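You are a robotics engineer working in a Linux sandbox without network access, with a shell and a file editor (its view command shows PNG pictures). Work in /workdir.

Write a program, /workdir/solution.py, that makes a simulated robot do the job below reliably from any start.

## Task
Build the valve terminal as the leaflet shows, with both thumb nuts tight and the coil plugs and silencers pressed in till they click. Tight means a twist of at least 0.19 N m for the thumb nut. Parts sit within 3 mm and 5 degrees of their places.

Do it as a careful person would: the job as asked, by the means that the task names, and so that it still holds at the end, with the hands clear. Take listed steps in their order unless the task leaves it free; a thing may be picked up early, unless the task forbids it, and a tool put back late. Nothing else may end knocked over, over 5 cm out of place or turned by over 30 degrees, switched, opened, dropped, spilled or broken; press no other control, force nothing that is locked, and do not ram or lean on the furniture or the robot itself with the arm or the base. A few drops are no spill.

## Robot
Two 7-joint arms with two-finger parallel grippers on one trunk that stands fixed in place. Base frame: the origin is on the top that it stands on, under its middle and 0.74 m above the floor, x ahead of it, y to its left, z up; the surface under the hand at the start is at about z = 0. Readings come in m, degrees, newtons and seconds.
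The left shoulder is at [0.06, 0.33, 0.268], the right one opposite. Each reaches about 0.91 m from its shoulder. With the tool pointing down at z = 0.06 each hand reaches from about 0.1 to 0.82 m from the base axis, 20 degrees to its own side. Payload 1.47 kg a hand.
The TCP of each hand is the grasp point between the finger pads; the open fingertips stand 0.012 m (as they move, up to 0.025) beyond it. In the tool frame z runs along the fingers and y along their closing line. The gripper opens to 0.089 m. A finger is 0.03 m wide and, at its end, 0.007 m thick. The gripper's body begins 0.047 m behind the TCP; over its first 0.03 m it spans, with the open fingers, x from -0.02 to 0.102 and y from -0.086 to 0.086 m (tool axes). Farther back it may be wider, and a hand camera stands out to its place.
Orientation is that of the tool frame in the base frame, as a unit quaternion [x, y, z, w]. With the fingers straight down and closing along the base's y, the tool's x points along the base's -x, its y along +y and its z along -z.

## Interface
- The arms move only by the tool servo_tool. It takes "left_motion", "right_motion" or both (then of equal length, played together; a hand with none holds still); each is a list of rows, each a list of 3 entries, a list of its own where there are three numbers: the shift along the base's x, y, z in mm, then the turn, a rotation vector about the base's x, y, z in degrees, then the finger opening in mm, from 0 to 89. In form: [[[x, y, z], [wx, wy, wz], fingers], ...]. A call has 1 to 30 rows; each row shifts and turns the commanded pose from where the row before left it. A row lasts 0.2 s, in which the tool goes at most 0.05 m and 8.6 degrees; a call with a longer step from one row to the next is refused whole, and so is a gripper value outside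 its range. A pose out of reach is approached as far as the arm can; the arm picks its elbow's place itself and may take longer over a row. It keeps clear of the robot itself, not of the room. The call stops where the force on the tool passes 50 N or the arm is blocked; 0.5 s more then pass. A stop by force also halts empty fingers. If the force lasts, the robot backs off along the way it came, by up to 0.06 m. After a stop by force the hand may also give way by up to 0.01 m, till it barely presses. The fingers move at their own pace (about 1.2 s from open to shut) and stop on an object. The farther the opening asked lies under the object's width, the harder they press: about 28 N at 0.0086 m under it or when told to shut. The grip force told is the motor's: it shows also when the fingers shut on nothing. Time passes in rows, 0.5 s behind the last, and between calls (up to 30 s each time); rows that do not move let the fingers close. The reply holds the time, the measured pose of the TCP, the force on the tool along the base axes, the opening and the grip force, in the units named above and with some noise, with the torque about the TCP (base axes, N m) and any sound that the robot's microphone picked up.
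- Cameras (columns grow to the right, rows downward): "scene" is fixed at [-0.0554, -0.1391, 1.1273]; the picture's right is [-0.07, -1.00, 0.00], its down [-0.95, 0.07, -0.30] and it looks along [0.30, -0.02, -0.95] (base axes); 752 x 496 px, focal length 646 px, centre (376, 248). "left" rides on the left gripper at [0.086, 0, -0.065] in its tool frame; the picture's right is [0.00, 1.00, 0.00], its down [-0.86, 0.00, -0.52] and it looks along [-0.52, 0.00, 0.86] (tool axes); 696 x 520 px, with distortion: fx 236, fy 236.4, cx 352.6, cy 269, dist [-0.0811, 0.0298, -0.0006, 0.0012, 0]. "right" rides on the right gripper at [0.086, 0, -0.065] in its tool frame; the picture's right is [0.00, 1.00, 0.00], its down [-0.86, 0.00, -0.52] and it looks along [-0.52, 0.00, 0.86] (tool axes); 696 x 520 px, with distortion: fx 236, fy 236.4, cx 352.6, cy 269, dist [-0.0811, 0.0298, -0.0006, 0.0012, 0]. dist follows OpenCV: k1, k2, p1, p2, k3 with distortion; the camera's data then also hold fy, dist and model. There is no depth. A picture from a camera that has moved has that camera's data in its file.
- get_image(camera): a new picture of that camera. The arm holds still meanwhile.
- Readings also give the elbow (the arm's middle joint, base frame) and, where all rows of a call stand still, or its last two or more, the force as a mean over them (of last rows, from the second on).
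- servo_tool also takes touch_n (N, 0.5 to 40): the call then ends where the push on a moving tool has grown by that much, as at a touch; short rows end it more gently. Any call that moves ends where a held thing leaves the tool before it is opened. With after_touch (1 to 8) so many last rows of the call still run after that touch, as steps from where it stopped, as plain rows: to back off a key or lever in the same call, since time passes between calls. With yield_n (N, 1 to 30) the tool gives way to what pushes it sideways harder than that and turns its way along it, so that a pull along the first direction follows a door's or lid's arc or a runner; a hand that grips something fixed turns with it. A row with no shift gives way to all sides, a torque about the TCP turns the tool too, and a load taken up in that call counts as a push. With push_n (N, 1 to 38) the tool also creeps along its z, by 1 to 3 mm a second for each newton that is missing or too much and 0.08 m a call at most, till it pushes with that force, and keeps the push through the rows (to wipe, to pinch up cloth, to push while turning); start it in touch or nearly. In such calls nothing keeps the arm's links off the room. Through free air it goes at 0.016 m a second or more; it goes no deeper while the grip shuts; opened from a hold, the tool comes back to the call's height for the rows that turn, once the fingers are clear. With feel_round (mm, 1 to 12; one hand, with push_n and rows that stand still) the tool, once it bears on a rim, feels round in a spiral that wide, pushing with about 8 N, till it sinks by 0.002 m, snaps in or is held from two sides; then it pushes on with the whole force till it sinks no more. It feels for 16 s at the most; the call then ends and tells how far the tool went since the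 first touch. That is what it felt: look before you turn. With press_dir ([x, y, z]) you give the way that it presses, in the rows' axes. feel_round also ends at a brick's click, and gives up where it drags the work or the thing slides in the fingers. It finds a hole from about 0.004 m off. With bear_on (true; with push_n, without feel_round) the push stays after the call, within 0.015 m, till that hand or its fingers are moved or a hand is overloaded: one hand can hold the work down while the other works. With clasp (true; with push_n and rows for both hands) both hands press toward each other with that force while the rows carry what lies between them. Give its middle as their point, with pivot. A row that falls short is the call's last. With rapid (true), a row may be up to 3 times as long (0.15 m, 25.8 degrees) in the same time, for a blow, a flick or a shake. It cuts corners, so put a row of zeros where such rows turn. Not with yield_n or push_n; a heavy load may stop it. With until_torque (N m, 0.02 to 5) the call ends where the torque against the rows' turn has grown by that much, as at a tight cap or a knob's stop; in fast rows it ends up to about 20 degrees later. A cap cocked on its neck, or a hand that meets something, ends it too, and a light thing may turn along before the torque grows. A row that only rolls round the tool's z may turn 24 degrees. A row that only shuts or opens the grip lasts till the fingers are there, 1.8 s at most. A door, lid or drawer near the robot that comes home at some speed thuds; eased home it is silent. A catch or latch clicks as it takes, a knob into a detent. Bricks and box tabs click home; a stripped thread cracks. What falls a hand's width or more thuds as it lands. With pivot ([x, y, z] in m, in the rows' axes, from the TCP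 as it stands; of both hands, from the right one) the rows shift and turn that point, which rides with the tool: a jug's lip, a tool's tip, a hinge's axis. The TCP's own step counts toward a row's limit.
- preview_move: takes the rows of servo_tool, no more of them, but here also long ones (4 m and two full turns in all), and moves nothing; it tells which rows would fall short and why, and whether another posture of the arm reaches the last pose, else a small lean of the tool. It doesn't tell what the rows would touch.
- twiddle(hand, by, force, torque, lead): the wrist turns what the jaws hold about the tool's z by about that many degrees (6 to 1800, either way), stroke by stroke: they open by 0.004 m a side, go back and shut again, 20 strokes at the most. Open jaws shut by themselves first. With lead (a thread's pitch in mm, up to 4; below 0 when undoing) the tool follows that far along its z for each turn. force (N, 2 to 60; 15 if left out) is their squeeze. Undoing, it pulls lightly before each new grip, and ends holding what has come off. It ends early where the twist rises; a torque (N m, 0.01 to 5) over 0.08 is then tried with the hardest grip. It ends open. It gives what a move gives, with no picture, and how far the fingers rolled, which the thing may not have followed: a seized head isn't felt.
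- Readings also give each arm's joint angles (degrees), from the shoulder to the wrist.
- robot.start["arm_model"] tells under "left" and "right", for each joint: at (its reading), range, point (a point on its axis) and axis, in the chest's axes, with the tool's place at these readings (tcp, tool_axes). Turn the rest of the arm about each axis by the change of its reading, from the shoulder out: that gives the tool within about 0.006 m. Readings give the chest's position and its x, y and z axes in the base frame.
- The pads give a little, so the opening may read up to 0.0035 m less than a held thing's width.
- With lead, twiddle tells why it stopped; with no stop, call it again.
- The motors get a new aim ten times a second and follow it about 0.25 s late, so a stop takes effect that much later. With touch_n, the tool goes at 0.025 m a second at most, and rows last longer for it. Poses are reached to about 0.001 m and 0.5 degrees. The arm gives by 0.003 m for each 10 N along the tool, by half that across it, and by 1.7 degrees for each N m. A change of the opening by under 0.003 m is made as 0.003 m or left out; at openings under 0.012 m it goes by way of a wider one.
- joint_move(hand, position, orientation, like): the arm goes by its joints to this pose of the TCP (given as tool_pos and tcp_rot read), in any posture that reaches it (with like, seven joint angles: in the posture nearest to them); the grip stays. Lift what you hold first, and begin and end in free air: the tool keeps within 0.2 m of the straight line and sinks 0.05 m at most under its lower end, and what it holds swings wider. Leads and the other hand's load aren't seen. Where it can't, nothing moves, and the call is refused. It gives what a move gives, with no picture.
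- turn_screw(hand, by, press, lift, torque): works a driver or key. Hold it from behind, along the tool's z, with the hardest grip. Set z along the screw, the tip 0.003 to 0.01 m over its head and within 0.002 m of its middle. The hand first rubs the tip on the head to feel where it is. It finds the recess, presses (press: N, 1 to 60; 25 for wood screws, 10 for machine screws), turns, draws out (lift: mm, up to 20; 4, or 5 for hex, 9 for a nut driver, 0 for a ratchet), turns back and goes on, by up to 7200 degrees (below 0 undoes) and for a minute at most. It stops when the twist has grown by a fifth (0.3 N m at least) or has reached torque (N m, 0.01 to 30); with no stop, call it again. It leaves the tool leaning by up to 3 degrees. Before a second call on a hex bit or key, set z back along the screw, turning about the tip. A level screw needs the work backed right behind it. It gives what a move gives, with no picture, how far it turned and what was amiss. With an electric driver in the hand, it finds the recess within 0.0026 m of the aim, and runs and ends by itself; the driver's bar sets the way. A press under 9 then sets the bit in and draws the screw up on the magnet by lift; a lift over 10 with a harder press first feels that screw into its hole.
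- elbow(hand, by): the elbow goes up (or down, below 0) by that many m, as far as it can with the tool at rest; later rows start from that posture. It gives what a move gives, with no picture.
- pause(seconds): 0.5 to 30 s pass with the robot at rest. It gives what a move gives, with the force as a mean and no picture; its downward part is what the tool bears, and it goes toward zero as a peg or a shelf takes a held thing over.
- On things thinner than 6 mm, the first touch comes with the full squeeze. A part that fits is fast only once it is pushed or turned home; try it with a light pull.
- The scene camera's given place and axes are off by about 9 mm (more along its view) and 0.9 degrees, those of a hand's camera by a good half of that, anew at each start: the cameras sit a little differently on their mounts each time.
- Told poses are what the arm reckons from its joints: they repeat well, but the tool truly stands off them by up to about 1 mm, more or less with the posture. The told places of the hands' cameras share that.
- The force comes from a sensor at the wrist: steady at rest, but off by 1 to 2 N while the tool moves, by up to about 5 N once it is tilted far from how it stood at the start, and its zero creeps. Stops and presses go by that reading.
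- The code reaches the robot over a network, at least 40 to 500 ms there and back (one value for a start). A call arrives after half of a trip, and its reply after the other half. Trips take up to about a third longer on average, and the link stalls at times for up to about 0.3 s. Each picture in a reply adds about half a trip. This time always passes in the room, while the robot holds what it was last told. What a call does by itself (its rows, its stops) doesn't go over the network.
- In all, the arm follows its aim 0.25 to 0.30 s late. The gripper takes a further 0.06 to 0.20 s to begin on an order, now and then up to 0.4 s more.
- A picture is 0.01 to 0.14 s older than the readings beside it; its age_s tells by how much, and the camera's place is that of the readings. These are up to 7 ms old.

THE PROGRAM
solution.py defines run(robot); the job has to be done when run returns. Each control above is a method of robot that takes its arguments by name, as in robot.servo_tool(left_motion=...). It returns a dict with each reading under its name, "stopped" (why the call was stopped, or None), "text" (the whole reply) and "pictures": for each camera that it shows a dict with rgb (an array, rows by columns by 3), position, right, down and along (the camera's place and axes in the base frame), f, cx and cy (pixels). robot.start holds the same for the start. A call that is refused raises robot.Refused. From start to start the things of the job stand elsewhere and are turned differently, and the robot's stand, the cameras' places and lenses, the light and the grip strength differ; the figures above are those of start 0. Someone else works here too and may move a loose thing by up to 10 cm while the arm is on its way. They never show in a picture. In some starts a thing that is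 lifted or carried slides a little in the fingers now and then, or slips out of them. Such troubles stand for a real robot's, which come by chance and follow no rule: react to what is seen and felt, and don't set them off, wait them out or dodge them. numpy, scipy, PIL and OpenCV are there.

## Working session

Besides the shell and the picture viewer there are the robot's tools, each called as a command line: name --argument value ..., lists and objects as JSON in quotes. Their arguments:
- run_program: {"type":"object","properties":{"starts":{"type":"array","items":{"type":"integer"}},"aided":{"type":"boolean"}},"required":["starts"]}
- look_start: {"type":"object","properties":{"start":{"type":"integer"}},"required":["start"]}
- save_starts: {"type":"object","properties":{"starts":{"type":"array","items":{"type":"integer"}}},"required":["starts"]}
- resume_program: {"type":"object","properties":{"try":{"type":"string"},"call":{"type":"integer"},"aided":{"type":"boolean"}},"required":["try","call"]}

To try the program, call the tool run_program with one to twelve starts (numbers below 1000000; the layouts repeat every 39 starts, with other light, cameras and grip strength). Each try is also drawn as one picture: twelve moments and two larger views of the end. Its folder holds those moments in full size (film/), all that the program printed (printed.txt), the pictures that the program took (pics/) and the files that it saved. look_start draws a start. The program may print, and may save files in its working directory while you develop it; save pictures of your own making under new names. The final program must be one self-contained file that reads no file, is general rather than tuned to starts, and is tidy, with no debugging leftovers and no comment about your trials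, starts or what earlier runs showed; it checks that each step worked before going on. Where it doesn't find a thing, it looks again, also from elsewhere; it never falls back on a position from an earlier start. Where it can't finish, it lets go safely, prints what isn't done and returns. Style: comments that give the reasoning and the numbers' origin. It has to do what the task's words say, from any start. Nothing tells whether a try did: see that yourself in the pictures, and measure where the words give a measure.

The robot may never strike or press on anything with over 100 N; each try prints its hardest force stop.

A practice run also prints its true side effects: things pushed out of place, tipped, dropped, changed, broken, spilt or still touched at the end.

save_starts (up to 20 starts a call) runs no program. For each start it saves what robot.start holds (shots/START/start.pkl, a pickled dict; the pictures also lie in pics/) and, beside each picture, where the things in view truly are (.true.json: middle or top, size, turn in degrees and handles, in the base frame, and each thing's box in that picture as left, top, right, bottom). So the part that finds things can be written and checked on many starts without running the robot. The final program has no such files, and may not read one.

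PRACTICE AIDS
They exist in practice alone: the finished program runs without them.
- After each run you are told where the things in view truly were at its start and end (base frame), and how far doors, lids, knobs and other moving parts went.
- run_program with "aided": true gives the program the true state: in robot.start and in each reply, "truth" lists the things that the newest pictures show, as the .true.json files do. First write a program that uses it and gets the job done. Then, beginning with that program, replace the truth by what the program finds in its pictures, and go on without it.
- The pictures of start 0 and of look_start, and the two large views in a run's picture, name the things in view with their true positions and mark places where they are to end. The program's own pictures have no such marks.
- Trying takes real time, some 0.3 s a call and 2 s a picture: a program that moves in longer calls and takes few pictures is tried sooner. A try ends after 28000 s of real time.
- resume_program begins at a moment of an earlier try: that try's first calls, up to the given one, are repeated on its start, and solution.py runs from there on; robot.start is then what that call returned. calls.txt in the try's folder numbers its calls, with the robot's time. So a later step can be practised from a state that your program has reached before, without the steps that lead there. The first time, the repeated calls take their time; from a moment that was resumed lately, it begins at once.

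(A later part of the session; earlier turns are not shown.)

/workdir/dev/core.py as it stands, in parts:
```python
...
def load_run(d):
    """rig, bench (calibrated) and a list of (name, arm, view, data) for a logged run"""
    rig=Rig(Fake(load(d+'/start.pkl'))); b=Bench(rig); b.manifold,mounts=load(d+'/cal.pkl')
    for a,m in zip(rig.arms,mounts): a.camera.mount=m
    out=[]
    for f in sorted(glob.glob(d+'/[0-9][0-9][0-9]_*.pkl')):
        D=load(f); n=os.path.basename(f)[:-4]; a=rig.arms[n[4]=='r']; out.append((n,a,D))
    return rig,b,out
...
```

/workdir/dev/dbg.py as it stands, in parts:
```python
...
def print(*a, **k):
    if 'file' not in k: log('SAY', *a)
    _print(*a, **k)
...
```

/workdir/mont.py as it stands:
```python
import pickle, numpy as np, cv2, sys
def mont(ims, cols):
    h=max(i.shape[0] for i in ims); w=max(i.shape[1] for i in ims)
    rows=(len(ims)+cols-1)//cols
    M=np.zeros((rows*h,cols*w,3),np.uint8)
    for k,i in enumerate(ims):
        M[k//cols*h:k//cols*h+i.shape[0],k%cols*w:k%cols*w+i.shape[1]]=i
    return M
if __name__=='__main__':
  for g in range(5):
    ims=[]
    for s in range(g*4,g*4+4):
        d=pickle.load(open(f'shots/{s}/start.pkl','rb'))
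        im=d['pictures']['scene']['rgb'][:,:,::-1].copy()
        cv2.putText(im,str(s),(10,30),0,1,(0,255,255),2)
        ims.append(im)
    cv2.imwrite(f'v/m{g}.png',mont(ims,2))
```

```bash
cd /workdir; pkill -f "sleep 20"; kill 4684; grep -vE "^  #" runs/022_start6/log.txt | grep -v "   obs" | cut -c1-220
```

```text
BEGUN M [250.42  70.26] -89.8 8 tent [516.02  77.91] [array([-7.91, -3.29, 17.68,  0.56, -0.13, -0.46]), array([-0.67,  0.64,  4.07,  0.02,  0.2 ,  0.2 ])]
SEARCH
SEARCH
PICK white valve [304. 582.  30.] left fits cost 0 2 20 real 112
   low 0.75 [-0.16  0.02  0.42] truth [(' valve', array([ 0.4, -0.3, -0. ]), -164.0, 0)]
   hold vs plan [0.14 0.   0.04 0.   0.12 0.  ]
   measure 0.88 [ 0.05  0.06  0.04  0.04  0.1  -0.05] truth [(' valve', array([ 0.7, -0.3, -0.7]), -90.0, 0)]
   manifold [-0.59  0.36 -0.05 -0.08 -0.01  0.01]
   measure 0.85 [ 0.02 -0.02 -0.01  0.01  0.07 -0.02] truth [(' valve', array([ 0.3, -0.7,  0. ]), -90.0, 0)]
   manifold [-0.49  0.2   0.23 -0.08 -0.06 -0.02]
SEAT white valve in station 1 True from [-0.34  0.14 10.5  -0.31  0.   -0.2 ] to [ 0.26  0.04  0.2  -0.2   0.   -0.2 ]
   manifold [-0.52  0.34  0.07 -0.09 -0.06  0.02]
   locate 0.8 [(' valve', array([-0.2, -0.3,  0.4]), -90.0, 0)]
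PICK blue valve [265. 402.  30.] right STAGE to [131. -50.   0.] cost 20 2 16 real 166
   low 0.70 [ 0.41 -0.34 -0.03] truth [(' valve', array([-0.9,  0. ,  0.4]), -139.0, 0)]
   hold vs plan [-0.61  0.   -0.44 -0.    0.04 -0.  ]
   measure 0.83 [ 0.07  0.03  0.03 -0.04 -0.05  0.02] truth [(' valve', array([-1.4,  0. ,  0.3]), -90.0, 0)]
PICK blue valve [132. -50.  30.] left fits cost 12 7 24 real 227
   low 0.74 [0.16 0.06 0.28] truth [(' valve', array([0.1, 0.4, 0.1]), -90.0, 0)]
   hold vs plan [ 0.05  0.   -0.34  0.    0.15  0.  ]
   measure 0.88 [ 1.36  0.01 -0.71 -0.02 -0.05  0.01] truth [(' valve', array([-1. ,  0.7, -1.4]), -90.0, 0)]
   manifold [-0.13 -0.48  0.03 -0.08  0.17 -0.06]
   measure 0.90 [ 0.05 -0.02 -0.02 -0.    0.05  0.  ] truth [(' valve', array([-0.6,  0.4, -0.3]), -90.0, 0)]
   manifold [-0.17 -0.39 -0.11 -0.04  0.13 -0.07]
SEAT blue valve in station 2 True from [-1.    0.03  9.56  0.02  0.3   0.35] to [ 1.7   0.43  0.56  0.36 -0.39  0.12]
   manifold [-0.23 -0.47 -0.22  0.02 -0.01 -0.04]
   locate 0.2 [(' valve', array([-0.3, -0.3,  0.4]), -90.0, 0)]
PICK white valve [422. 461.  30.] left fits cost 0 6 19 real 298
   low 0.87 [-0.17 -0.25  0.54] truth [(' valve', array([ 0.8, -0.4, -0.1]), -101.0, 0)]
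   hold vs plan [ 0.16  0.   -0.65  0.   -0.26  0.  ]
   measure 0.93 [ 0.42  0.09  0.6   0.03  3.19 -0.03] truth [(' valve', array([ 0.9, -0.5, -0.8]), -90.0, 2)]
   manifold [-0.38  0.16 -0.03 -0.08 -0.03 -0.01]
   measure 0.81 [ 0.02 -0.01  0.    0.01 -0.01 -0.01] truth [(' valve', array([ 1.1, -0.6, -0.2]), -90.0, 1)]
   manifold [-0.56  0.29 -0.21 -0.04 -0.09 -0.01]
SEAT white valve in station 3 True from [-0.03 -0.26 10.46 -0.03  0.03  0.34] to [-1.73  0.24  1.56 -0.24  0.14 -0.35]
   manifold [-0.56  0.17 -0.13 -0.02 -0.02  0.  ]
   locate -0.0 [(' valve', array([-0.4, -0.3,  0.4]), -90.0, 0)]
PICK blue valve [177. 413.  30.] right STAGE to [131. -50.   0.] cost 20 6 22 real 353
   low 0.80 [-0.2  -0.04  0.35] truth [(' valve', array([-0.9, -0.4,  0. ]), -122.0, 0)]
   hold vs plan [ 0.23  0.    0.01 -0.   -0.09  0.  ]
   measure 0.79 [ 0.08  0.06  0.06 -0.02 -0.07 -0.  ] truth [(' valve', array([-0.9,  0.4, -0.3]), -135.0, 0)]
PICK blue valve [131. -49.  30.] left fits cost 12 3 2 real 415
   low 0.85 [-0.6   0.23 -0.17] truth [(' valve', array([0.3, 0.2, 0.6]), -135.0, 0)]
   hold vs plan [-0.49  0.   -0.08  0.   -0.08  0.  ]
   measure 0.91 [ 1.82 -0.05 -1.38 -0.01 -0.28 -0.  ] truth [(' valve', array([-0.6,  0.1, -0.7]), -90.0, 0)]
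   manifold [-0.21 -0.36 -0.09  0.12 -0.04 -0.03]
   measure 0.89 [ 0.01  0.02 -0.01 -0.01  0.02  0.  ] truth [(' valve', array([-0.7,  0.4, -1.6]), -90.0, 0)]
   manifold [-0.55 -0.49  0.26  0.12 -0.   -0.02]
SEAT blue valve in station 5 True from [ 0.91  0.48  9.42 -0.25  0.22 -0.15] to [ 1.31 -0.12  0.92 -0.02  0.11 -0.15]
   manifold [-0.38 -0.38 -0.13  0.08 -0.03  0.05]
   locate 1.3 [(' valve', array([-0.6, -0.3,  0.4]), -90.0, 0)]
PICK blanking block [154. 148.  15.] right fits cost 0 13 12 real 469
   low 0.82 [-0.11 -0.14  0.2 ] truth [(' block', array([-0.7, -0.2, -0.2]), 86.0, 0)]
   hold vs plan [ 0.    0.   -0.28  0.   -0.11  0.  ]
   measure 0.85 [ 0.7   0.16  1.74  0.    5.16 -0.01] truth [(' block', array([ 0.3,  0.1, -0.1]), 90.0, 4)]
   manifold [-0.02  0.09  0.33 -0.02 -0.   -0.05]
   measure 0.85 [ 0.03  0.02  0.01  0.   -0.04 -0.02] truth [(' block', array([-0.4, -0.4, -0.4]), 90.0, 1)]
   manifold [ 0.4   0.1   0.09 -0.05 -0.04  0.05]
SEAT blanking block in station 4 True from [-0.36 -0.07  9.79  0.04 -0.01 -0.08] to [-0.46  0.43  0.89  0.04  0.11 -0.08]
   manifold [ 0.28  0.26  0.09  0.01 -0.   -0.03]
   locate 0.2 [(' block', array([-0.5, -0.3,  0. ]), 90.0, 0)]
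PICK clamp bar [331. 172.   5.] right fits cost 0 1 19 real 520
   low 0.98 [-0.19 -0.01 -0.09] truth [('mp bar', array([-0.4, -0.3,  0. ]), 80.0, 0)]
   hold vs plan [-0.16  0.    0.24  0.   -0.    0.  ]
   measure 1.00 [-0.01  0.33 -0.04  0.    0.18 -0.21] truth [('mp bar', array([-0.5,  0.2,  0.7]), -90.0, 0)]
   manifold [ 0.02  0.57  0.34 -0.09 -0.09 -0.  ]
   measure 0.99 [-0.    0.02 -0.04  0.    0.08 -0.01] truth [('mp bar', array([0.1, 1. , 0.5]), -90.0, 0)]
   manifold [-0.04 -0.11  0.4  -0.11 -0.09  0.  ]
SEAT clamp bar True from [ 0.55  0.3  26.48  0.17 -0.23 -0.02] to [-0.65  0.1  -1.02 -1.2   0.18 -0.1 ]
   manifold [ 0.07  0.25  0.37 -0.15 -0.11 -0.02]
   locate 1.1 [(' valve', array([11.5, -0.2, -5. ]), -91.0, 0), ('mp bar', array([-0.5, -0.2, -0. ]), -90.0, 0)]
PICK thumb nut [ 329. -126.    9.] right fits cost 0 8 2 real 574
   low 0.09 [ 0.54  0.25 -0.02] truth []
SAY left thumb nut: the thumb nut is not between the fingers
INSPECT thumb nut [321.18 -75.82   8.6 ]
PICK thumb nut [321. -76.   9.] right fits cost 0 4 1 real 602
   low 0.93 [ 0.21 -0.14  0.22] truth [('mb nut', array([-0.8, -0.1,  0.2]), -145.0, 0)]
   hold vs plan [-0.22  0.    0.28  0.    0.08  0.  ]
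   measure 0.93 [-0.07  0.24 -0.11  0.   -0.05 -0.  ] truth [('mb nut', array([-0.8,  0.7,  0.2]), 126.0, 1)]
   manifold [ 0.54 -0.09  0.67  0.02  0.07  0.02]
   measure 0.93 [-0.02  0.05 -0.06  0.   -0.05  0.  ] truth [('mb nut', array([-0.4,  0.4,  0.1]), 126.0, 1)]
   manifold [0.65 0.02 0.59 0.02 0.07 0.04]
SEAT left thumb nut True from [-0.16 -0.24 16.11  0.13 -0.07  0.12] to [-0.76 -1.14  4.21  0.29 -0.07  0.12]
   manifold [ 0.68 -0.05  0.63  0.01  0.05  0.06]
   locate 5.6 [('mb nut', array([-0.2, -0. ,  5.5]), 133.0, 0)]
   manifold [ 0.42  0.1   0.52 -0.02  0.1   0.02]
   locate 3.2 [('mb nut', array([-0.2, -0. ,  2.5]), 119.0, 0)]
   manifold [ 0.47  0.06  0.41 -0.13  0.07 -0.11]
   locate 0.7 [('mb nut', array([-0.2, -0. ,  0.5]), -41.0, 0)]
   manifold [ 0.61  0.04  0.56 -0.1   0.06 -0.08]
   locate 0.6 [('mb nut', array([-0.2, -0. ,  0.5]), -41.0, 0)]
PICK thumb nut [ 190. -218.    9.] left STAGE to [  91. -130.    0.] cost 20 10 3 real 796
   low 0.85 [-0.61  0.53  0.33] truth [('mb nut', array([ 0.3, -1. ,  0.1]), -33.0, 0)]
   hold vs plan [-0.02  0.   -0.84 -0.    0.04 -0.  ]
   measure 0.87 [ 0.13  0.38  0.15  0.    0.04 -0.  ] truth [('mb nut', array([-0.7, -0.1, -0.7]), -130.0, 1)]
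PICK thumb nut [  91. -132.    9.] left fits cost 0 19 1 real 856
   low 0.97 [ 0.14 -0.12  0.23] truth [('mb nut', array([-0.2,  0.6,  0.2]), -130.0, 0)]
   hold vs plan [ 0.38  0.   -0.03  0.    0.19  0.  ]
   measure 0.96 [ 0.05  0.11  0.03  0.   -0.06 -0.  ] truth [('mb nut', array([0.7, 0. , 0.5]), 148.0, 1)]
   manifold [-0.82 -0.17 -0.63  0.05 -0.22  0.02]
   measure 0.95 [ 0.03  0.05 -0.02  0.   -0.06 -0.  ] truth [('mb nut', array([0.8, 0.1, 0.1]), 148.0, 1)]
   manifold [-0.85 -0.14 -0.46  0.06 -0.22  0.08]
SEAT right thumb nut True from [ 0.13 -0.09 16.28 -0.13 -0.27  0.41] to [ 0.23  0.01  6.58 -0.13  0.06  0.49]
   manifold [-0.71 -0.31 -0.58  0.04 -0.17  0.08]
   locate 6.6 [('mb nut', array([-0.9, -0.4,  5.5]), 149.0, 0)]
   manifold [-0.87  0.36  0.41  0.11 -0.18  0.03]
   locate 3.2 [('mb nut', array([-0.9, -0.4,  3.5]), -162.0, 0)]
   manifold [-0.83  0.4   0.43  0.11 -0.19  0.03]
   locate 0.6 [('mb nut', array([-0.9, -0.4,  0.5]), 16.0, 0)]
   manifold [-0.8   0.57  0.24  0.07 -0.18  0.03]
   locate 0.8 [('mb nut', array([-0.9, -0.4,  0.5]), 16.0, 0)]
   manifold [-0.46 -0.09 -0.37  0.07 -0.1   0.24]
   manifold [0.68 0.1  0.87 0.   0.03 0.08]
PICK coil plug [96. 69.  9.] right fits cost 3 4 9 real 1236
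   low 0.86 [-0.32  0.07  0.04] truth [('l plug', array([-0.8,  0.2,  0.1]), -35.0, 90)]
   hold vs plan [ 0.19  0.   -0.17  0.    0.14  0.  ]
   measure 0.96 [ 1.65  0.04  1.09 -0.    6.08  0.  ] truth [('l plug', array([-1.8, -0.2, -0.1]), 0.0, 2)]
   manifold [ 0.91 -0.2   0.15  0.07 -0.04 -0.08]
SAY coil plug in station 1: the coil plug has slid too far in the fingers
   measure 1.00 [-0.14  0.08  3.58  0.   -0.92 -0.  ] truth [('l plug', array([-1.1, -0.5, -0.2]), -29.0, 93)]
PICK coil plug [62. 97.  9.] right fits cost 0 4 5 real 1287
   low 0.78 [-0.1  -0.42 -0.  ] truth [('l plug', array([-0.8, -0.1,  0.2]), -23.0, 90)]
   hold vs plan [-0.43  0.   -0.24  0.   -0.02 -0.  ]
   measure 0.96 [-1.4  -0.06  2.12  0.    2.16 -0.  ] truth [('l plug', array([ 1.6, -0.2,  0.9]), 0.0, 0)]
   manifold [ 0.01 -0.28 -0.05  0.06  0.14  0.01]
   measure 0.89 [ 0.03 -0.1   0.04  0.    0.03 -0.  ] truth [('l plug', array([2. , 0.1, 1. ]), 0.0, 2)]
   manifold [ 0.15 -0.27 -0.01  0.09  0.09  0.04]
SEAT coil plug in station 1 True from [ 0.67  0.89 12.11 -0.02 -0.07 -0.35] to [-1.53  1.19 -0.99  0.35  2.98  1.82]
   manifold [ 0.41  0.04 -0.15  0.02  0.14  0.07]
   locate 0.1 [('l plug', array([ 0.8, -0.3,  0.5]), 2.0, 4)]
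PICK coil plug [ 461. -364.    9.] right fits cost 3 27 8 real 1390
   low 0.95 [-0.15 -0.49 -0.02] truth [('l plug', array([0.1, 0.5, 0.2]), 76.0, 90)]
   hold vs plan [ 0.63  0.    0.71  0.   -0.07 -0.  ]
   measure 0.98 [ 0.26  0.13 -0.94  0.    4.74 -0.  ] truth [('l plug', array([ 0.2,  0.2, -0. ]), -180.0, 0)]
   manifold [ 0.04 -0.21  0.34  0.01 -0.08 -0.02]
   measure 0.91 [ 0.02  0.16  0.02  0.   -0.02  0.  ] truth [('l plug', array([ 1. , -0.3,  0.6]), -180.0, 5)]
   manifold [-0.04 -0.19  0.23 -0.01 -0.07 -0.01]
SEAT coil plug in station 2 False from [ 0.75 -0.67 12.39 -0.23 -0.08  0.11] to [-3.35  1.73  2.59  0.65 -1.98 -3.15]
   measure 0.82 [-0.09  0.09 -0.1   0.    0.05  0.  ] truth [('l plug', array([ 0.7, -0.8,  0.2]), -179.0, 6)]
   manifold [ 0.12  0.19  0.21 -0.1  -0.05 -0.18]
SAY coil plug in station 2: the hand did not get through (out of reach)
   measure 0.80 [ 0.01 -0.    0.01  0.   -0.03 -0.  ] truth [('l plug', array([-0.2,  0.3, -1.2]), -101.0, 88)]
PICK coil plug [ 460. -363.    9.] right fits cost 3 27 9 real 1532
   low 0.88 [-0.31 -0.38 -0.05] truth [('l plug', array([-0.3, -0.5,  0.2]), 77.0, 90)]
   hold vs plan [0.79 0.   0.   0.   0.13 0.  ]
   measure 1.00 [-0.12  0.13 -0.11 -0.    0.08  0.  ] truth [('l plug', array([-0.3, -0.6,  0. ]), -180.0, 1)]
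   manifold [-0.17  0.21  0.53 -0.08 -0.05 -0.18]
   measure 0.90 [-0.07  0.18 -0.05  0.    0.06  0.  ] truth [('l plug', array([-0.3, -0.7,  0.2]), -180.0, 1)]
   manifold [-0.07  0.26  0.32 -0.04  0.04 -0.14]
SEAT coil plug in station 2 True from [ 0.09 -0.06 11.34  0.19  0.06 -0.08] to [-0.61 -0.56 -0.26  1.44 -1.54  0.19]
   manifold [ 0.07  0.09  0.5  -0.07 -0.02 -0.16]
   locate -0.2 [('l plug', array([-0.3, -0.3,  0.5]), -180.0, 2)]
PICK coil plug [313.   6.   9.] right STAGE to [350.  61.   9.] cost 19 7 10 real 1630
   low 0.79 [-0.   -0.16 -0.03] truth [('l plug', array([-1.1,  0.4,  0.2]), 133.0, 90)]
   hold vs plan [-0.18  0.   -0.36 -0.    0.07 -0.  ]
   measure 0.87 [-0.02  0.26  0.01  0.   -0.02 -0.  ] truth [('l plug', array([-0.6, -1.1,  0.2]), 77.0, 90)]
PICK coil plug [351.  48.   9.] right fits cost 3 29 9 real 1682
   low 0.89 [-0.28 -0.16 -0.01] truth [('l plug', array([-0.7, -0.2,  0.2]), -90.0, 90)]
   hold vs plan [0.28 0.   0.03 0.   0.04 0.  ]
   measure 1.00 [  1.     0.03  -1.14  -0.   -13.05   0.  ] truth [('l plug', array([ 1.3, -0.4,  0.5]), -180.0, 0)]
   manifold [-0.02  0.18  0.3   0.04  0.01  0.  ]
   measure 0.87 [-0.    0.15 -0.01  0.   -0.   -0.  ] truth [('l plug', array([ 0.6, -0.3, -0.3]), -180.0, 13)]
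   manifold [0.09 0.03 0.31 0.1  0.02 0.02]
SEAT coil plug in station 3 True from [-0.23  0.25 12.04  0.08 -0.08 -0.01] to [-0.83  0.95 -0.16 -0.43 -0.66 -1.94]
   manifold [ 0.36  0.23  0.31  0.02  0.04 -0.09]
   locate 0.6 [('l plug', array([ 0.6, -0.3,  0.5]), 178.0, 4)]
PICK coil plug [144.  30.   9.] right STAGE to [350.  81.   9.] cost 12 10 6 real 1796
SAY coil plug in station 5: the coil plug lies otherwise than it seemed
PICK coil plug [152.  30.  13.] left STAGE to [350.  81.   9.] cost 19 6 21 real 1812
SAY coil plug in station 5: the coil plug lies otherwise than it seemed
PICK coil plug [144.  31.   9.] right STAGE to [350.  81.   9.] cost 12 10 7 real 1838
   low 0.75 [0.27 0.25 0.15] truth [('l plug', array([-0.9, -0.2,  0. ]), 175.0, 90)]
   hold vs plan [-0.17  0.   -0.16  0.   -0.13  0.  ]
   measure 1.00 [-0.84  0.   -0.29  0.    0.98 -0.  ] truth [('l plug', array([-0.3, -0.6, -0.1]), 76.0, 90)]
PICK coil plug [355.  67.   9.] right fits cost 3 26 9 real 1898
   low 0.83 [-0.36 -0.26  0.06] truth [('l plug', array([-0.5, -0. ,  0.1]), -91.0, 90)]
   hold vs plan [-0.07  0.   -0.44  0.    0.11  0.  ]
   measure 0.94 [1.04 0.28 0.76 0.   5.42 0.  ] truth [('l plug', array([ 0.1, -0.4, -0.2]), -180.0, 4)]
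   manifold [-0.2  -0.    0.28  0.07 -0.13  0.1 ]
   measure 0.92 [-0.02  0.02  0.    0.01  0.01 -0.01] truth [('l plug', array([-0.2, -0.1, -0.1]), -180.0, 2)]
   manifold [-0.08  0.25  0.11  0.09 -0.12  0.15]
SEAT coil plug in station 5 False from [ 0.3   0.41 11.6  -0.09 -0.16 -0.06] to [-2.4   1.11  1.1   0.47 -3.08 -3.1 ]
   measure 0.92 [-0.03  0.05 -0.03  0.01 -0.01 -0.01] truth [('l plug', array([ 0.3, -0.8,  0.3]), -179.0, 1)]
   manifold [-0.24  0.35  0.18  0.06 -0.15  0.1 ]
SEAT coil plug in station 5 True from [ 0.17 -0.06 10.88  0.08 -0.25 -0.06] to [-2.73  0.34 -0.82 -0.82 -3.07  1.03]
   manifold [-0.53  0.43  0.23  0.05 -0.04 -0.03]
   locate 0.2 [('l plug', array([-1.6,  0.7,  0.5]), -180.0, 6)]
PICK silencer [ 290. -173.    8.] left STAGE to [350.  98.  10.] cost 12 2 4 real 2073
   low 0.63 [-0.85 -0.51  0.16] truth [('lencer', array([ 0.1,  0.1, -0.6]), -67.0, 93)]
   hold vs plan [-0.72  0.    0.25  0.   -0.15  0.  ]
   measure 0.70 [ 0.07  0.18  0.09 -0.   -0.01  0.01] truth [('lencer', array([ 0.6, -1.8, -0.2]), -164.0, 93)]
PICK silencer [349.  73.   8.] right fits cost 3 18 5 real 2123
   low 0.70 [-0.24  0.09 -0.02] truth [('lencer', array([-0.6,  0.2, -0.5]), -165.0, 93)]
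   hold vs plan [-0.2   0.    0.24  0.   -0.09 -0.  ]
   measure 0.65 [-0.03  0.32 -0.05  0.    7.13 -0.  ] truth [('lencer', array([-0.8,  0.1,  0.5]), -9.0, 1)]
   manifold [ 0.03  0.25 -0.05  0.16 -0.01  0.06]
SAY left silencer: the silencer has slid too far in the fingers
   measure 0.80 [ 0.02  0.05  0.02  0.01 -0.01 -0.01] truth [('lencer', array([-1. , -0.7, -0.4]), -153.0, 93)]
PICK silencer [351.  73.   8.] right fits cost 3 20 6 real 2181
   low 0.63 [-0.15 -0.2   0.01] truth [('lencer', array([-1.1,  0.2, -0.5]), -164.0, 93)]
   hold vs plan [-0.03  0.    0.41  0.    0.12  0.  ]
SAY left silencer: the hand did not get through (stopped in row 3 (right hand): the held thing left the tool)
PICK silencer [ 225. -351.    8.] right STAGE to [ 212. -210.   10.] cost 19 25 28 real 2201
   low 0.55 [ 0.13  0.02 -0.04] truth [('lencer', array([-0.2,  0.4, -0.4]), -96.0, 93)]
   hold vs plan [-0.21  0.   -0.04 -0.    0.15  0.  ]
   measure 0.61 [-2.21  0.29  1.54  0.   -0.43 -0.  ] truth [('lencer', array([-0.2,  0. ,  2.2]), -45.0, 93)]
PICK silencer [ 233. -225.    8.] right fits cost 0 14 2 real 2247
   low 0.79 [ 0.19 -0.31  0.01] truth [('lencer', array([-1.8, -0.2, -0.5]), 37.0, 93)]
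   hold vs plan [-0.62  0.   -0.62  0.   -0.11 -0.  ]
   measure 0.77 [-0.15  0.36  1.89 -0.   -1.18  0.  ] truth [('lencer', array([-0.2,  0.1, -0.3]), -46.0, 1)]
   manifold [ 0.11  0.07 -0.1   0.15  0.06  0.03]
   measure 0.88 [ 0.    0.15 -0.   -0.01  0.01  0.  ] truth [('lencer', array([-0.3, -0.1, -0.7]), -46.0, 0)]
   manifold [-0.17 -0.06 -0.05  0.19 -0.02 -0.  ]
SEAT left silencer True from [-0.21 -0.13 18.05  0.32 -0.48  0.13] to [ 0.29  0.17 -4.85  0.53  1.28  0.86]
   manifold [-0.06 -0.12 -0.07  0.19  0.01 -0.  ]
   locate -0.7 [('lencer', array([ 0. , -0.3, -0.5]), -46.0, 0)]
INSPECT silencer [356.77  70.31   8.48]
PICK silencer [356.  68.   8.] right STAGE to [350. 138.  10.] cost 12 7 4 real 2325
   low 0.58 [0.12 0.49 0.11] truth [('lencer', array([-0.5, -0.8, -0.6]), -8.0, 93)]
   hold vs plan [-0.8   0.   -0.12  0.   -0.26  0.  ]
   measure 0.60 [-0.04  0.22 -0.07  0.   -0.01 -0.  ] truth [('lencer', array([-0.8, -0.6,  0.1]), -8.0, 93)]
PICK silencer [352. 114.   8.] left fits cost 3 9 4 real 2364
   low 0.65 [-0.06  0.17 -0.06] truth [('lencer', array([-0.1, -0.7, -0.4]), -6.0, 93)]
   hold vs plan [-0.31  0.    0.2   0.   -0.16 -0.  ]
   measure 0.56 [ 0.05  0.06  0.09 -0.    0.01  0.  ] truth [('lencer', array([ 0.9, -0.6, -0.5]), -78.0, 1)]
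   manifold [-1.39  0.58 -0.42 -0.06  0.09  0.01]
   measure 0.67 [ 0.02 -0.13  0.05  0.    0.   -0.  ] truth [('lencer', array([ 0.3, -0.7,  0.1]), -78.0, 0)]
   manifold [-1.24  0.27  0.08  0.03  0.01 -0.01]
SEAT right silencer True from [ 0.2  -0.27 16.9   0.27  0.47 -0.23] to [ 1.4  -0.67 -4.7   0.43  0.64  0.  ]
   manifold [-1.32  0.43 -0.08 -0.02  0.05 -0.01]
   locate -0.2 [('lencer', array([-0.9, -0.3, -0.5]), -79.0, 0)]
SAY real 2434 cpu 162 sim 2017 calls 875 pics 151 fitted 14
```

View /workdir/runs/022_start6/film.png

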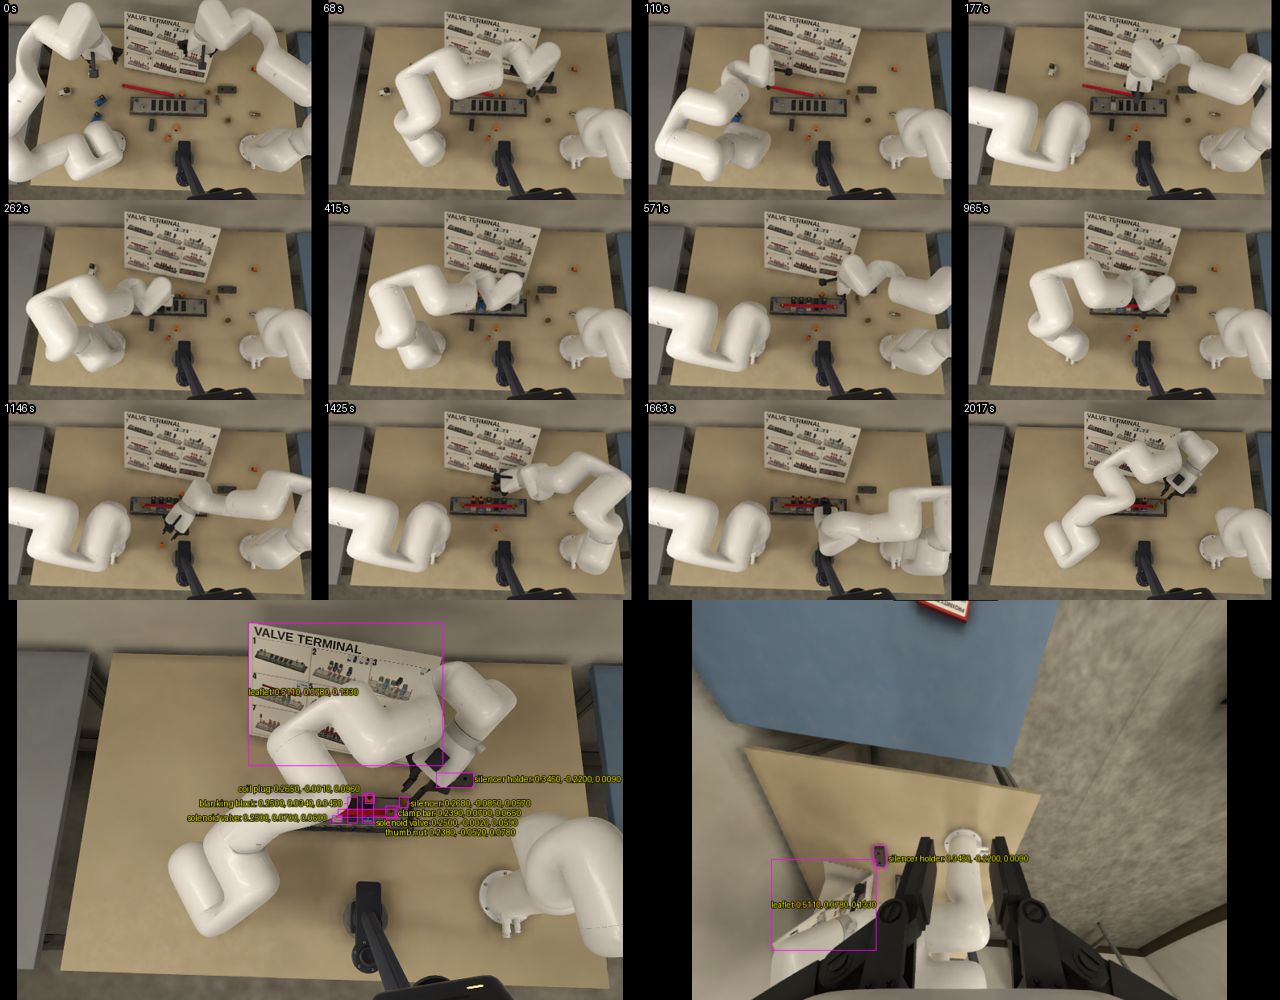

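```bash
cd /workdir; grep -vE "^  #" runs/022_start2/log.txt | grep -v "   obs" | cut -c1-200 | head -70; echo; grep -vE "^  #" runs/022_start3/log.txt | grep -v "   obs" | cut -c1-200 | head -40
```

```text
BEGUN M [300.03  69.72] -89.9 8 tent [563.14 153.91] [array([-4.56, -7.03,  6.06, -0.41, -0.24, -0.51]), array([  2.42,   2.31, -11.1 ,  -0.38,   0.64,   0.18])]
INSPECT white valve [254.67 550.45  29.6 ]
PICK white valve [257. 549.  30.] left fits cost 0 13 14 real 106
   low 0.83 [-0.29 -0.3   0.4 ] truth [(' valve', array([0.1, 0.1, 0. ]), 166.0, 0)]
   hold vs plan [-1.28  0.   -0.04  0.    0.06  0.  ]
   measure 0.61 [-5.89  0.05  1.51  0.    5.56 -0.  ] truth [(' valve', array([-6.5, -0.2,  1.5]), -90.0, 1)]
   manifold [ 0.09 -0.67 -0.14 -0.02  0.05 -0.03]
   measure 0.69 [-0.02  0.03 -0.03 -0.01 -0.02  0.02] truth [(' valve', array([-7.2,  0.4,  0.9]), -90.0, 5)]
   manifold [ 0.17 -0.74  0.14  0.08  0.08 -0.01]
SEAT white valve in station 1 True from [-0.16 -0.4   9.58 -0.07  0.02 -0.11] to [ 3.64  1.4   2.08 -0.3  -0.21 -0.12]
   manifold [ 0.29 -0.66 -0.08 -0.    0.04  0.03]
   locate 0.2 [(' valve', array([0.1, 0.3, 0.4]), -90.0, 0)]
PICK blue valve [375. 152.  30.] right fits cost 0 2 12 real 162
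   low 0.86 [ 0.03 -0.16  0.27] truth [(' valve', array([-0.7,  0.4,  0.1]), 118.0, 0)]
   hold vs plan [ 0.17  0.   -0.17  0.   -0.19  0.  ]
   measure 0.69 [-0.17  0.97 -0.72  0.   -1.08  0.01] truth [(' valve', array([ 0.3, -0.6, -0.7]), -90.0, 0)]
   manifold [ 0.52  1.16  0.51 -0.1  -0.03  0.02]
   measure 0.71 [0.02 0.02 0.01 0.   0.03 0.  ] truth [(' valve', array([ 0.7, -0.4, -0.9]), -90.0, 1)]
   manifold [ 0.54  1.13  0.34 -0.07 -0.02  0.04]
SEAT blue valve in station 2 True from [ 0.05 -0.49 10.05 -0.04 -0.08 -0.04] to [-0.05 -0.29  0.65 -0.04 -0.19 -0.15]
   manifold [ 0.78  0.88  0.25 -0.08 -0.03  0.03]
   locate 0.7 [(' valve', array([0. , 0.3, 0.4]), -90.0, 0)]
PICK white valve [337. 418.  30.] left fits cost 0 15 14 real 212
   low 0.70 [-0.24  0.23  0.32] truth [(' valve', array([0.1, 0.6, 0.1]), -169.0, 0)]
   hold vs plan [ 0.04  0.   -0.61  0.   -0.21  0.  ]
   measure 0.78 [ 1.05 -1.    0.2  -0.01  6.26  0.  ] truth [(' valve', array([ 1.3,  1. , -1.6]), -90.0, 3)]
   manifold [ 0.05 -0.36 -0.24  0.07  0.04 -0.03]
   measure 0.79 [ 0.01 -0.21 -0.02  0.   -0.04 -0.  ] truth [(' valve', array([ 0.5,  1.7, -1.3]), -90.0, 3)]
   manifold [ 0.32 -0.77  0.09  0.14  0.02  0.04]
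SEAT white valve in station 3 False from [-0.05 -1.03 10.37  0.32  0.15 -0.13] to [-3.95 -0.93  6.37  1.28 -0.65  1.42]
   measure 0.81 [ 0.01  0.01  0.01 -0.01 -0.02  0.01] truth [(' valve', array([ 1.4,  1.8, -2. ]), -90.0, 3)]
   manifold [ 0.07 -0.87  0.25  0.09  0.05  0.04]
SEAT white valve in station 3 False from [-0.53 -0.75 10.59 -0.08 -0.01 -0.04] to [-3.33 -1.35  5.89  1.46 -0.01  1.07]
   measure 0.81 [ 0.   -0.    0.   -0.01 -0.01  0.01] truth [(' valve', array([ 1.6,  1.3, -1.5]), -90.0, 3)]
   manifold [-0.12 -0.78 -0.06  0.1   0.08  0.03]
SEAT white valve in station 3 False from [ 0.24 -0.24 10.08  0.38 -0.28 -0.13] to [-2.96 -0.34  3.18  0.25 -0.17  0.09]
SAY white valve in station 3: the white valve does not go in
   measure 0.86 [-0.11 -0.   -0.05  0.02 -0.07 -0.02] truth [(' valve', array([ 1.1, -0. , -1.6]), -169.0, 3)]
PICK white valve [336. 418.  30.] left fits cost 0 15 14 real 326
   low 0.71 [-0.49  0.2   0.25] truth [(' valve', array([0.8, 0.7, 0.1]), -169.0, 0)]
   hold vs plan [0.55 0.   0.1  0.   0.05 0.  ]
   measure 0.77 [ 1.26 -1.07 -1.37 -0.01  3.03 -0.  ] truth [(' valve', array([ 0.9,  1.6, -1.7]), -90.0, 0)]
   manifold [ 0.14 -0.81 -0.13  0.06  0.09 -0.01]
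   measure 0.70 [ 0.04 -0.07 -0.   -0.01  0.    0.01] truth [(' valve', array([ 0.8,  1.2, -1.3]), -90.0, 3)]
   manifold [ 0.15 -0.7  -0.08  0.13  0.05 -0.03]
SEAT white valve in station 3 False from [-0.22 -0.16  9.79  0.13  0.06 -0.18] to [-2.62  0.04  2.89 -0.1   0.63 -0.3 ]
   measure 0.72 [ 0.02 -0.02 -0.02 -0.01 -0.01  0.01] truth [(' valve', array([ 1.4,  1.2, -0.8]), -90.0, 3)]
   manifold [-0.01 -0.72  0.04  0.08  0.05 -0.01]
SEAT white valve in station 3 False from [ 0.22 -0.39  9.89 -0.05  0.16  0.24] to [-2.78 -0.09  2.59 -0.05  0.04  0.12]
   measure 0.73 [ 0.03  0.02 -0.02 -0.01 -0.02  0.  ] truth [(' valve', array([ 1.2,  0.9, -1.2]), -90.0, 3)]
   manifold [-0.08 -0.76  0.03  0.14  0.03 -0.01]
SEAT white valve in station 3 False from [-0.23 -0.09 10.01 -0.1   0.04  0.12] to [-2.33  0.01  2.81 -0.2   0.5  -0.22]
SAY white valve in station 3: the white valve does not go in
   measure 0.81 [-0.1  -0.05 -0.07  0.01 -0.05 -0.01] truth [(' valve', array([ 0.9,  0.1, -1.4]), -169.0, 0)]
PICK white valve [335. 418.  30.] left fits cost 0 15 14 real 423
   low 0.72 [-0.26  0.05  0.35] truth [(' valve', array([1. , 0.1, 0.1]), -169.0, 0)]
   hold vs plan [ 0.26  0.   -0.39  0.    0.04  0.  ]
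   measure 0.73 [ 0.01 -0.79 -0.01 -0.01  0.04  0.01] truth [(' valve', array([-0.6,  1. ,  0.2]), -90.0, 0)]
   manifold [ 0.01 -0.57 -0.03  0.02  0.07 -0.03]
   measure 0.76 [ 0.16 -0.32 -0.97 -0.01  4.2  -0.  ] truth [(' valve', array([ 0.2,  1.1, -1.5]), -90.0, 0)]
   manifold [-0.03 -0.68  0.2   0.07  0.05 -0.03]
SEAT white valve in station 3 False from [-0.14  0.2   9.91  0.06 -0.03 -0.08] to [-2.44 -0.1   2.61 -0.06 -0.03  0.03]
   measure 0.74 [ 0.01  0.08  0.   -0.    0.01  0.01] truth [(' valve', array([-0.2,  1.5, -0.7]), -90.0, 4)]
   manifold [ 0.15 -0.71  0.04  0.11  0.04  0.01]
SEAT white valve in station 3 False from [-0.61 -0.05  9.78 -0.1  -0.   -0.01] to [-2.51  0.15  3.08  0.02  0.23 -0.12]
   measure 0.75 [ 0.01 -0.01  0.   -0.01  0.01  0.01] truth [(' valve', array([-0.4,  1.2, -1.3]), -90.0, 4)]
   manifold [ 0.22 -0.63  0.25  0.12  0.03  0.  ]
SEAT white valve in station 3 False from [-0.19 -0.13 10.06  0.13 -0.1  -0.12] to [-2.39  0.47  2.56 -0.32  0.35 -0.25]
SAY white valve in station 3: the white valve does not go in
   measure 0.82 [ 0.05 -0.09  0.    0.03 -0.03 -0.04] truth [(' valve', array([ 1.1,  0. , -1.4]), -168.0, 1)]

BEGUN M [300.76  69.66] -90.0 8 tent [569.6   69.19] [array([ 2.47, -1.39, -6.16,  0.07, -0.03, -0.18]), array([  6.15,   3.5 , -14.42,   0.31,  -0.2 ,  -0.15])]
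SEARCH
PICK white valve [302. 280.  30.] right fits cost 0 2 1 real 119
   low 0.83 [0.42 0.06 0.16] truth [(' valve', array([-1.2,  0. ,  0.2]), 109.0, 0)]
   hold vs plan [ 0.36  0.    0.15  0.   -0.13  0.  ]
   measure 0.82 [-1.4   0.01 -1.3   0.    5.42 -0.  ] truth [(' valve', array([ 0.3, -0.4, -2. ]), -90.0, 0)]
   manifold [ 0.21  0.57  0.21  0.08 -0.04 -0.12]
   measure 0.85 [ 0.01  0.06 -0.02 -0.01 -0.01  0.01] truth [(' valve', array([-0.1, -0.5, -1.9]), -90.0, 5)]
   manifold [-0.04  0.82 -0.03 -0.05 -0.03  0.01]
SEAT white valve in station 1 False from [-0.77 -0.14 10.29 -0.3  -0.08  0.21] to [-2.97  0.16  3.69 -0.05  0.38 -0.13]
   measure 0.83 [ 0.02 -0.01 -0.   -0.01  0.01  0.01] truth [(' valve', array([ 0.7, -0.1, -1.5]), -90.0, 5)]
   manifold [-0.11  0.67  0.05 -0.01 -0.   -0.02]
SEAT white valve in station 1 False from [ 0.26  0.82 10.4   0.04  0.13 -0.1 ] to [-3.64  0.02  3.7   0.14  0.24  0.02]
   measure 0.80 [ 0.    0.02 -0.02 -0.01 -0.    0.01] truth [(' valve', array([ 0.3, -0.6, -1.5]), -90.0, 6)]
   manifold [-0.13  0.45 -0.13 -0.02 -0.01 -0.04]
SEAT white valve in station 1 False from [-0.02  0.16 10.6  -0.07  0.01  0.01] to [-3.12  0.56  3.8   0.05  0.36 -0.1 ]
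SAY white valve in station 1: the white valve does not go in
   measure 0.77 [ -2.9   -0.08  -2.05   0.   -10.64  -0.  ] truth [(' valve', array([ 1.1,  0.6, -3.4]), 112.0, 0)]
PICK white valve [303. 280.  30.] right fits cost 0 0 2 real 238
   low 0.85 [ 0.42 -0.04  0.32] truth [(' valve', array([-1.5, -0.8,  0.1]), 112.0, 0)]
   hold vs plan [0.69 0.   0.22 0.   0.07 0.  ]
   measure 0.96 [-0.17 -0.22 -1.43  0.02  0.3  -0.02] truth [(' valve', array([ 1. , -0.3, -1.2]), -90.0, 0)]
   manifold [ 0.44  0.45  0.13  0.08 -0.03 -0.13]
   measure 0.94 [ 0.01 -0.02 -0.    0.01  0.02 -0.01] truth [(' valve', array([ 1.3,  0.1, -1.2]), -90.0, 1)]
   manifold [ 0.35  0.56 -0.29  0.02 -0.05 -0.21]
SEAT white valve in station 1 True from [-0.05 -0.28  9.52 -0.16  0.09 -0.09] to [-2.75 -0.58  1.92  0.3  -0.02  0.71]
   manifold [ 0.36  0.33  0.8   0.09 -0.02 -0.13]
   locate -0.5 [(' valve', array([-0.8,  0.3,  0.4]), -89.0, 0)]
PICK blue valve [297. 441.  30.] left fits cost 0 25 18 real 289
   low 0.88 [-0.04 -0.17  0.23] truth [(' valve', array([-0.6,  0.7,  0.2]), -89.0, 0)]
   hold vs plan [-0.23  0.   -0.19  0.   -0.    0.  ]
   measure 0.72 [ 0.03 -0.5  -0.01  0.01  0.03 -0.01] truth [(' valve', array([-0.4,  0.8, -1.2]), -90.0, 0)]
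   manifold [-0.87 -0.84  0.1  -0.   -0.04 -0.11]
   measure 0.75 [ 0.04 -0.05 -0.01  0.01  0.02 -0.02] truth [(' valve', array([-0.3,  1. , -0.3]), -90.0, 0)]
   manifold [-0.58 -0.71  0.16  0.01 -0.04 -0.08]
SEAT blue valve in station 2 True from [ 0.41 -0.3  10.3  -0.15 -0.27 -0.22] to [ 0.11  0.1   0.3  -0.15 -0.27 -0.22]
   manifold [-0.72 -0.56 -0.18  0.01 -0.02 -0.12]
   locate 0.5 [(' valve', array([-0.8,  0.3,  0.4]), -90.0, 0)]
PICK white valve [ 94. 172.  30.] right STAGE to [161.  50.   0.] cost 24 3 2 real 345
   low 0.90 [-0.44  0.14  0.31] truth [(' valve', array([0.1, 0.1, 0.1]), -2.0, 0)]
```

```bash
cd /workdir; cat dev/truthfit.py; export OMP_NUM_THREADS=1 OPENBLAS_NUM_THREADS=1; cat > dev/t24.py <<'E'
from core import *
rig,b,pics=load_run('runs/022_start6')
for n,a,D in pics[-45:]:
    print(n,[(np.round(1000*np.array(u['centre'])).astype(int).tolist(),u['yaw'],u['tilt']) for u in D['truth'] if u['name']=='coil plug' and u['centre'][2]>0.08])
print(pics[-1][2]['truth'][0])
E
python dev/t24.py | awk 'NR%4==0 || NR>44'; grep -nE "coil plug in station 1|coil plug in station 2" runs/022_start6/log.txt
```

```text
from core import *
exec(open('dev/devlib.py').read().split("def lying")[1].join(["def lying",""]))
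def hand(v,a,g=3): return [(v.tool,s) for s in a.cover(g)]
def true_things(d,b,views):
    """things from the truth, with colours of valves and headings of silencers settled by the pictures"""
    T=list(load(d+'/truth.pkl').values()); out=[]
    for u in T:
        th,fx=truth_things([u],[])
        if u['name']=='silencer holder': th=[Thing(STAND,shift(1000*u['centre'][0],1000*u['centre'][1],0)@turn(u['yaw']*Z))]
        if not th: continue
        t=th[0]
        def at(p):
            c=[v.sample(v.rgb,v.pixels(p[None])[None])[0,0] for v,a in views if v.shows(v.pixels(p[None]))[0] and length(v.eye-p)<450 and not Obstacles(hand(v,a)).hide(v.eye,p[None])[0]]
            return np.median(np.log(np.array(c)+5),0) if c else np.zeros(3)
        if t.kind is BLUE:
            c=at(apply(t.pose,(0,-10,29)))
            if max(c[2]-c[0],*(np.diff(at(apply(t.pose,q))[::2])[0] for q in ((0,-18,30),(0,0,15))))<0.15: t.kind=WHITE
        if t.kind is MUFFLER:
            c=1000*np.array(u['centre']); c[2]=0
            def red(y):
                P=shift(*c)@turn(y*Z)@MUFFLER.rests[0]; a=at(apply(P,(0,3,45))); return a[0]-a[2]
            ys=np.arange(0,360,10.); r=np.array([red(y) for y in ys]); r=np.maximum(r-np.median(r),0)**3
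            y=np.degrees(np.angle((r*np.exp(1j*np.radians(ys))).sum())); t.pose=shift(*c)@turn(y*Z)@MUFFLER.rests[0]
        out.append(t)
    for t in out:
        sights=[(v,Obstacles(hand(v,a)+[(o.pose,s) for o in out if o is not t for s in o.kind.shape.solids]+[(b.manifold,s) for s in MANIFOLD.solids])) for v,a in views if length(v.eye-t.middle)<380]
        p0=t.pose; t.pose=fit_pose(t.kind.shape,t.pose,sights,stiffness((1,1,.01,.01,.01,10 if t.kind is MUFFLER else 1)),(2,1.5,1.5))
        t.off=difference(p0@shift(*t.kind.shape.middle),t.pose@shift(*t.kind.shape.middle))
    return out,[u for u in T if u['name']=='leaflet']
KN={k.name:k for k in (WHITE,BLUE,BLANK,CLAMP,THUMB,COIL_PLUG,MUFFLER,STAND)}
if __name__=='__main__':
    for d in sorted(glob.glob('runs/'+sys.argv[1]+'*')):
        rig,b,pics=load_run(d); views=[(enter(rig,a,D),a) for n,a,D in pics]
        th,lf=true_things(d,b,views); O=np.array([t.off for t in th]); print(d,len(th),O.mean(0),O.std(0))
        pickle.dump(([(t.kind.name,t.pose) for t in th],lf),open(d+'/things.pkl','wb'))
110_r [([266, 106, 96], -180.0, 2), ([267, 70, 96], 178.0, 4), ([267, 142, 96], 2.0, 3)]
114_r [([266, 106, 96], -180.0, 2), ([267, 70, 96], 178.0, 4), ([267, 142, 96], 2.0, 3)]
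118_r [([266, 106, 96], -180.0, 1), ([265, -1, 96], -180.0, 6), ([266, 70, 96], 178.0, 3), ([267, 142, 96], 2.0, 3)]
122_l [([266, 106, 96], -180.0, 1), ([265, -1, 96], -180.0, 6), ([266, 70, 96], 178.0, 3), ([267, 142, 96], 2.0, 3)]
126_r [([266, 106, 96], -180.0, 1), ([265, -1, 96], -180.0, 6), ([266, 70, 96], 178.0, 3), ([267, 142, 96], 2.0, 3)]
130_r [([266, 106, 96], -180.0, 1), ([265, -1, 96], -180.0, 6), ([266, 70, 96], 178.0, 3), ([267, 142, 96], 2.0, 3)]
134_r [([266, 106, 96], -180.0, 1), ([265, -1, 96], -180.0, 6), ([266, 70, 96], 178.0, 3), ([267, 142, 96], 2.0, 3)]
138_r [([266, 106, 96], -180.0, 1), ([265, -1, 96], -180.0, 6), ([266, 70, 96], 178.0, 3), ([267, 142, 96], 2.0, 3)]
142_r [([266, 106, 96], -180.0, 1), ([265, -1, 96], -180.0, 6), ([266, 70, 96], 178.0, 3), ([267, 142, 96], 2.0, 3)]
146_l [([266, 106, 96], -180.0, 1), ([265, -1, 96], -180.0, 6), ([266, 70, 96], 178.0, 3), ([267, 142, 96], 2.0, 3)]
150_l [([266, 106, 96], -180.0, 1), ([265, -1, 96], -180.0, 6), ([266, 70, 96], 178.0, 3), ([267, 142, 96], 2.0, 3)]
151_l [([266, 106, 96], -180.0, 1), ([265, -1, 96], -180.0, 6), ([266, 70, 96], 178.0, 3), ([267, 142, 96], 2.0, 3)]
{'name': 'solenoid valve', 'centre': [0.25, 0.142, 0.06], 'size': [0.022, 0.054, 0.059], 'yaw': -90.0, 'tilt': 0, 'foot_top_z': [0.03, 0.089]}
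572:SAY coil plug in station 1: the coil plug has slid too far in the fingers
615:SEAT coil plug in station 1 True from [ 0.67  0.89 12.11 -0.02 -0.07 -0.35] to [-1.53  1.19 -0.99  0.35  2.98  1.82]
659:SEAT coil plug in station 2 False from [ 0.75 -0.67 12.39 -0.23 -0.08  0.11] to [-3.35  1.73  2.59  0.65 -1.98 -3.15]
667:SAY coil plug in station 2: the hand did not get through (out of reach)
714:SEAT coil plug in station 2 True from [ 0.09 -0.06 11.34  0.19  0.06 -0.08] to [-0.61 -0.56 -0.26  1.44 -1.54  0.19]
```

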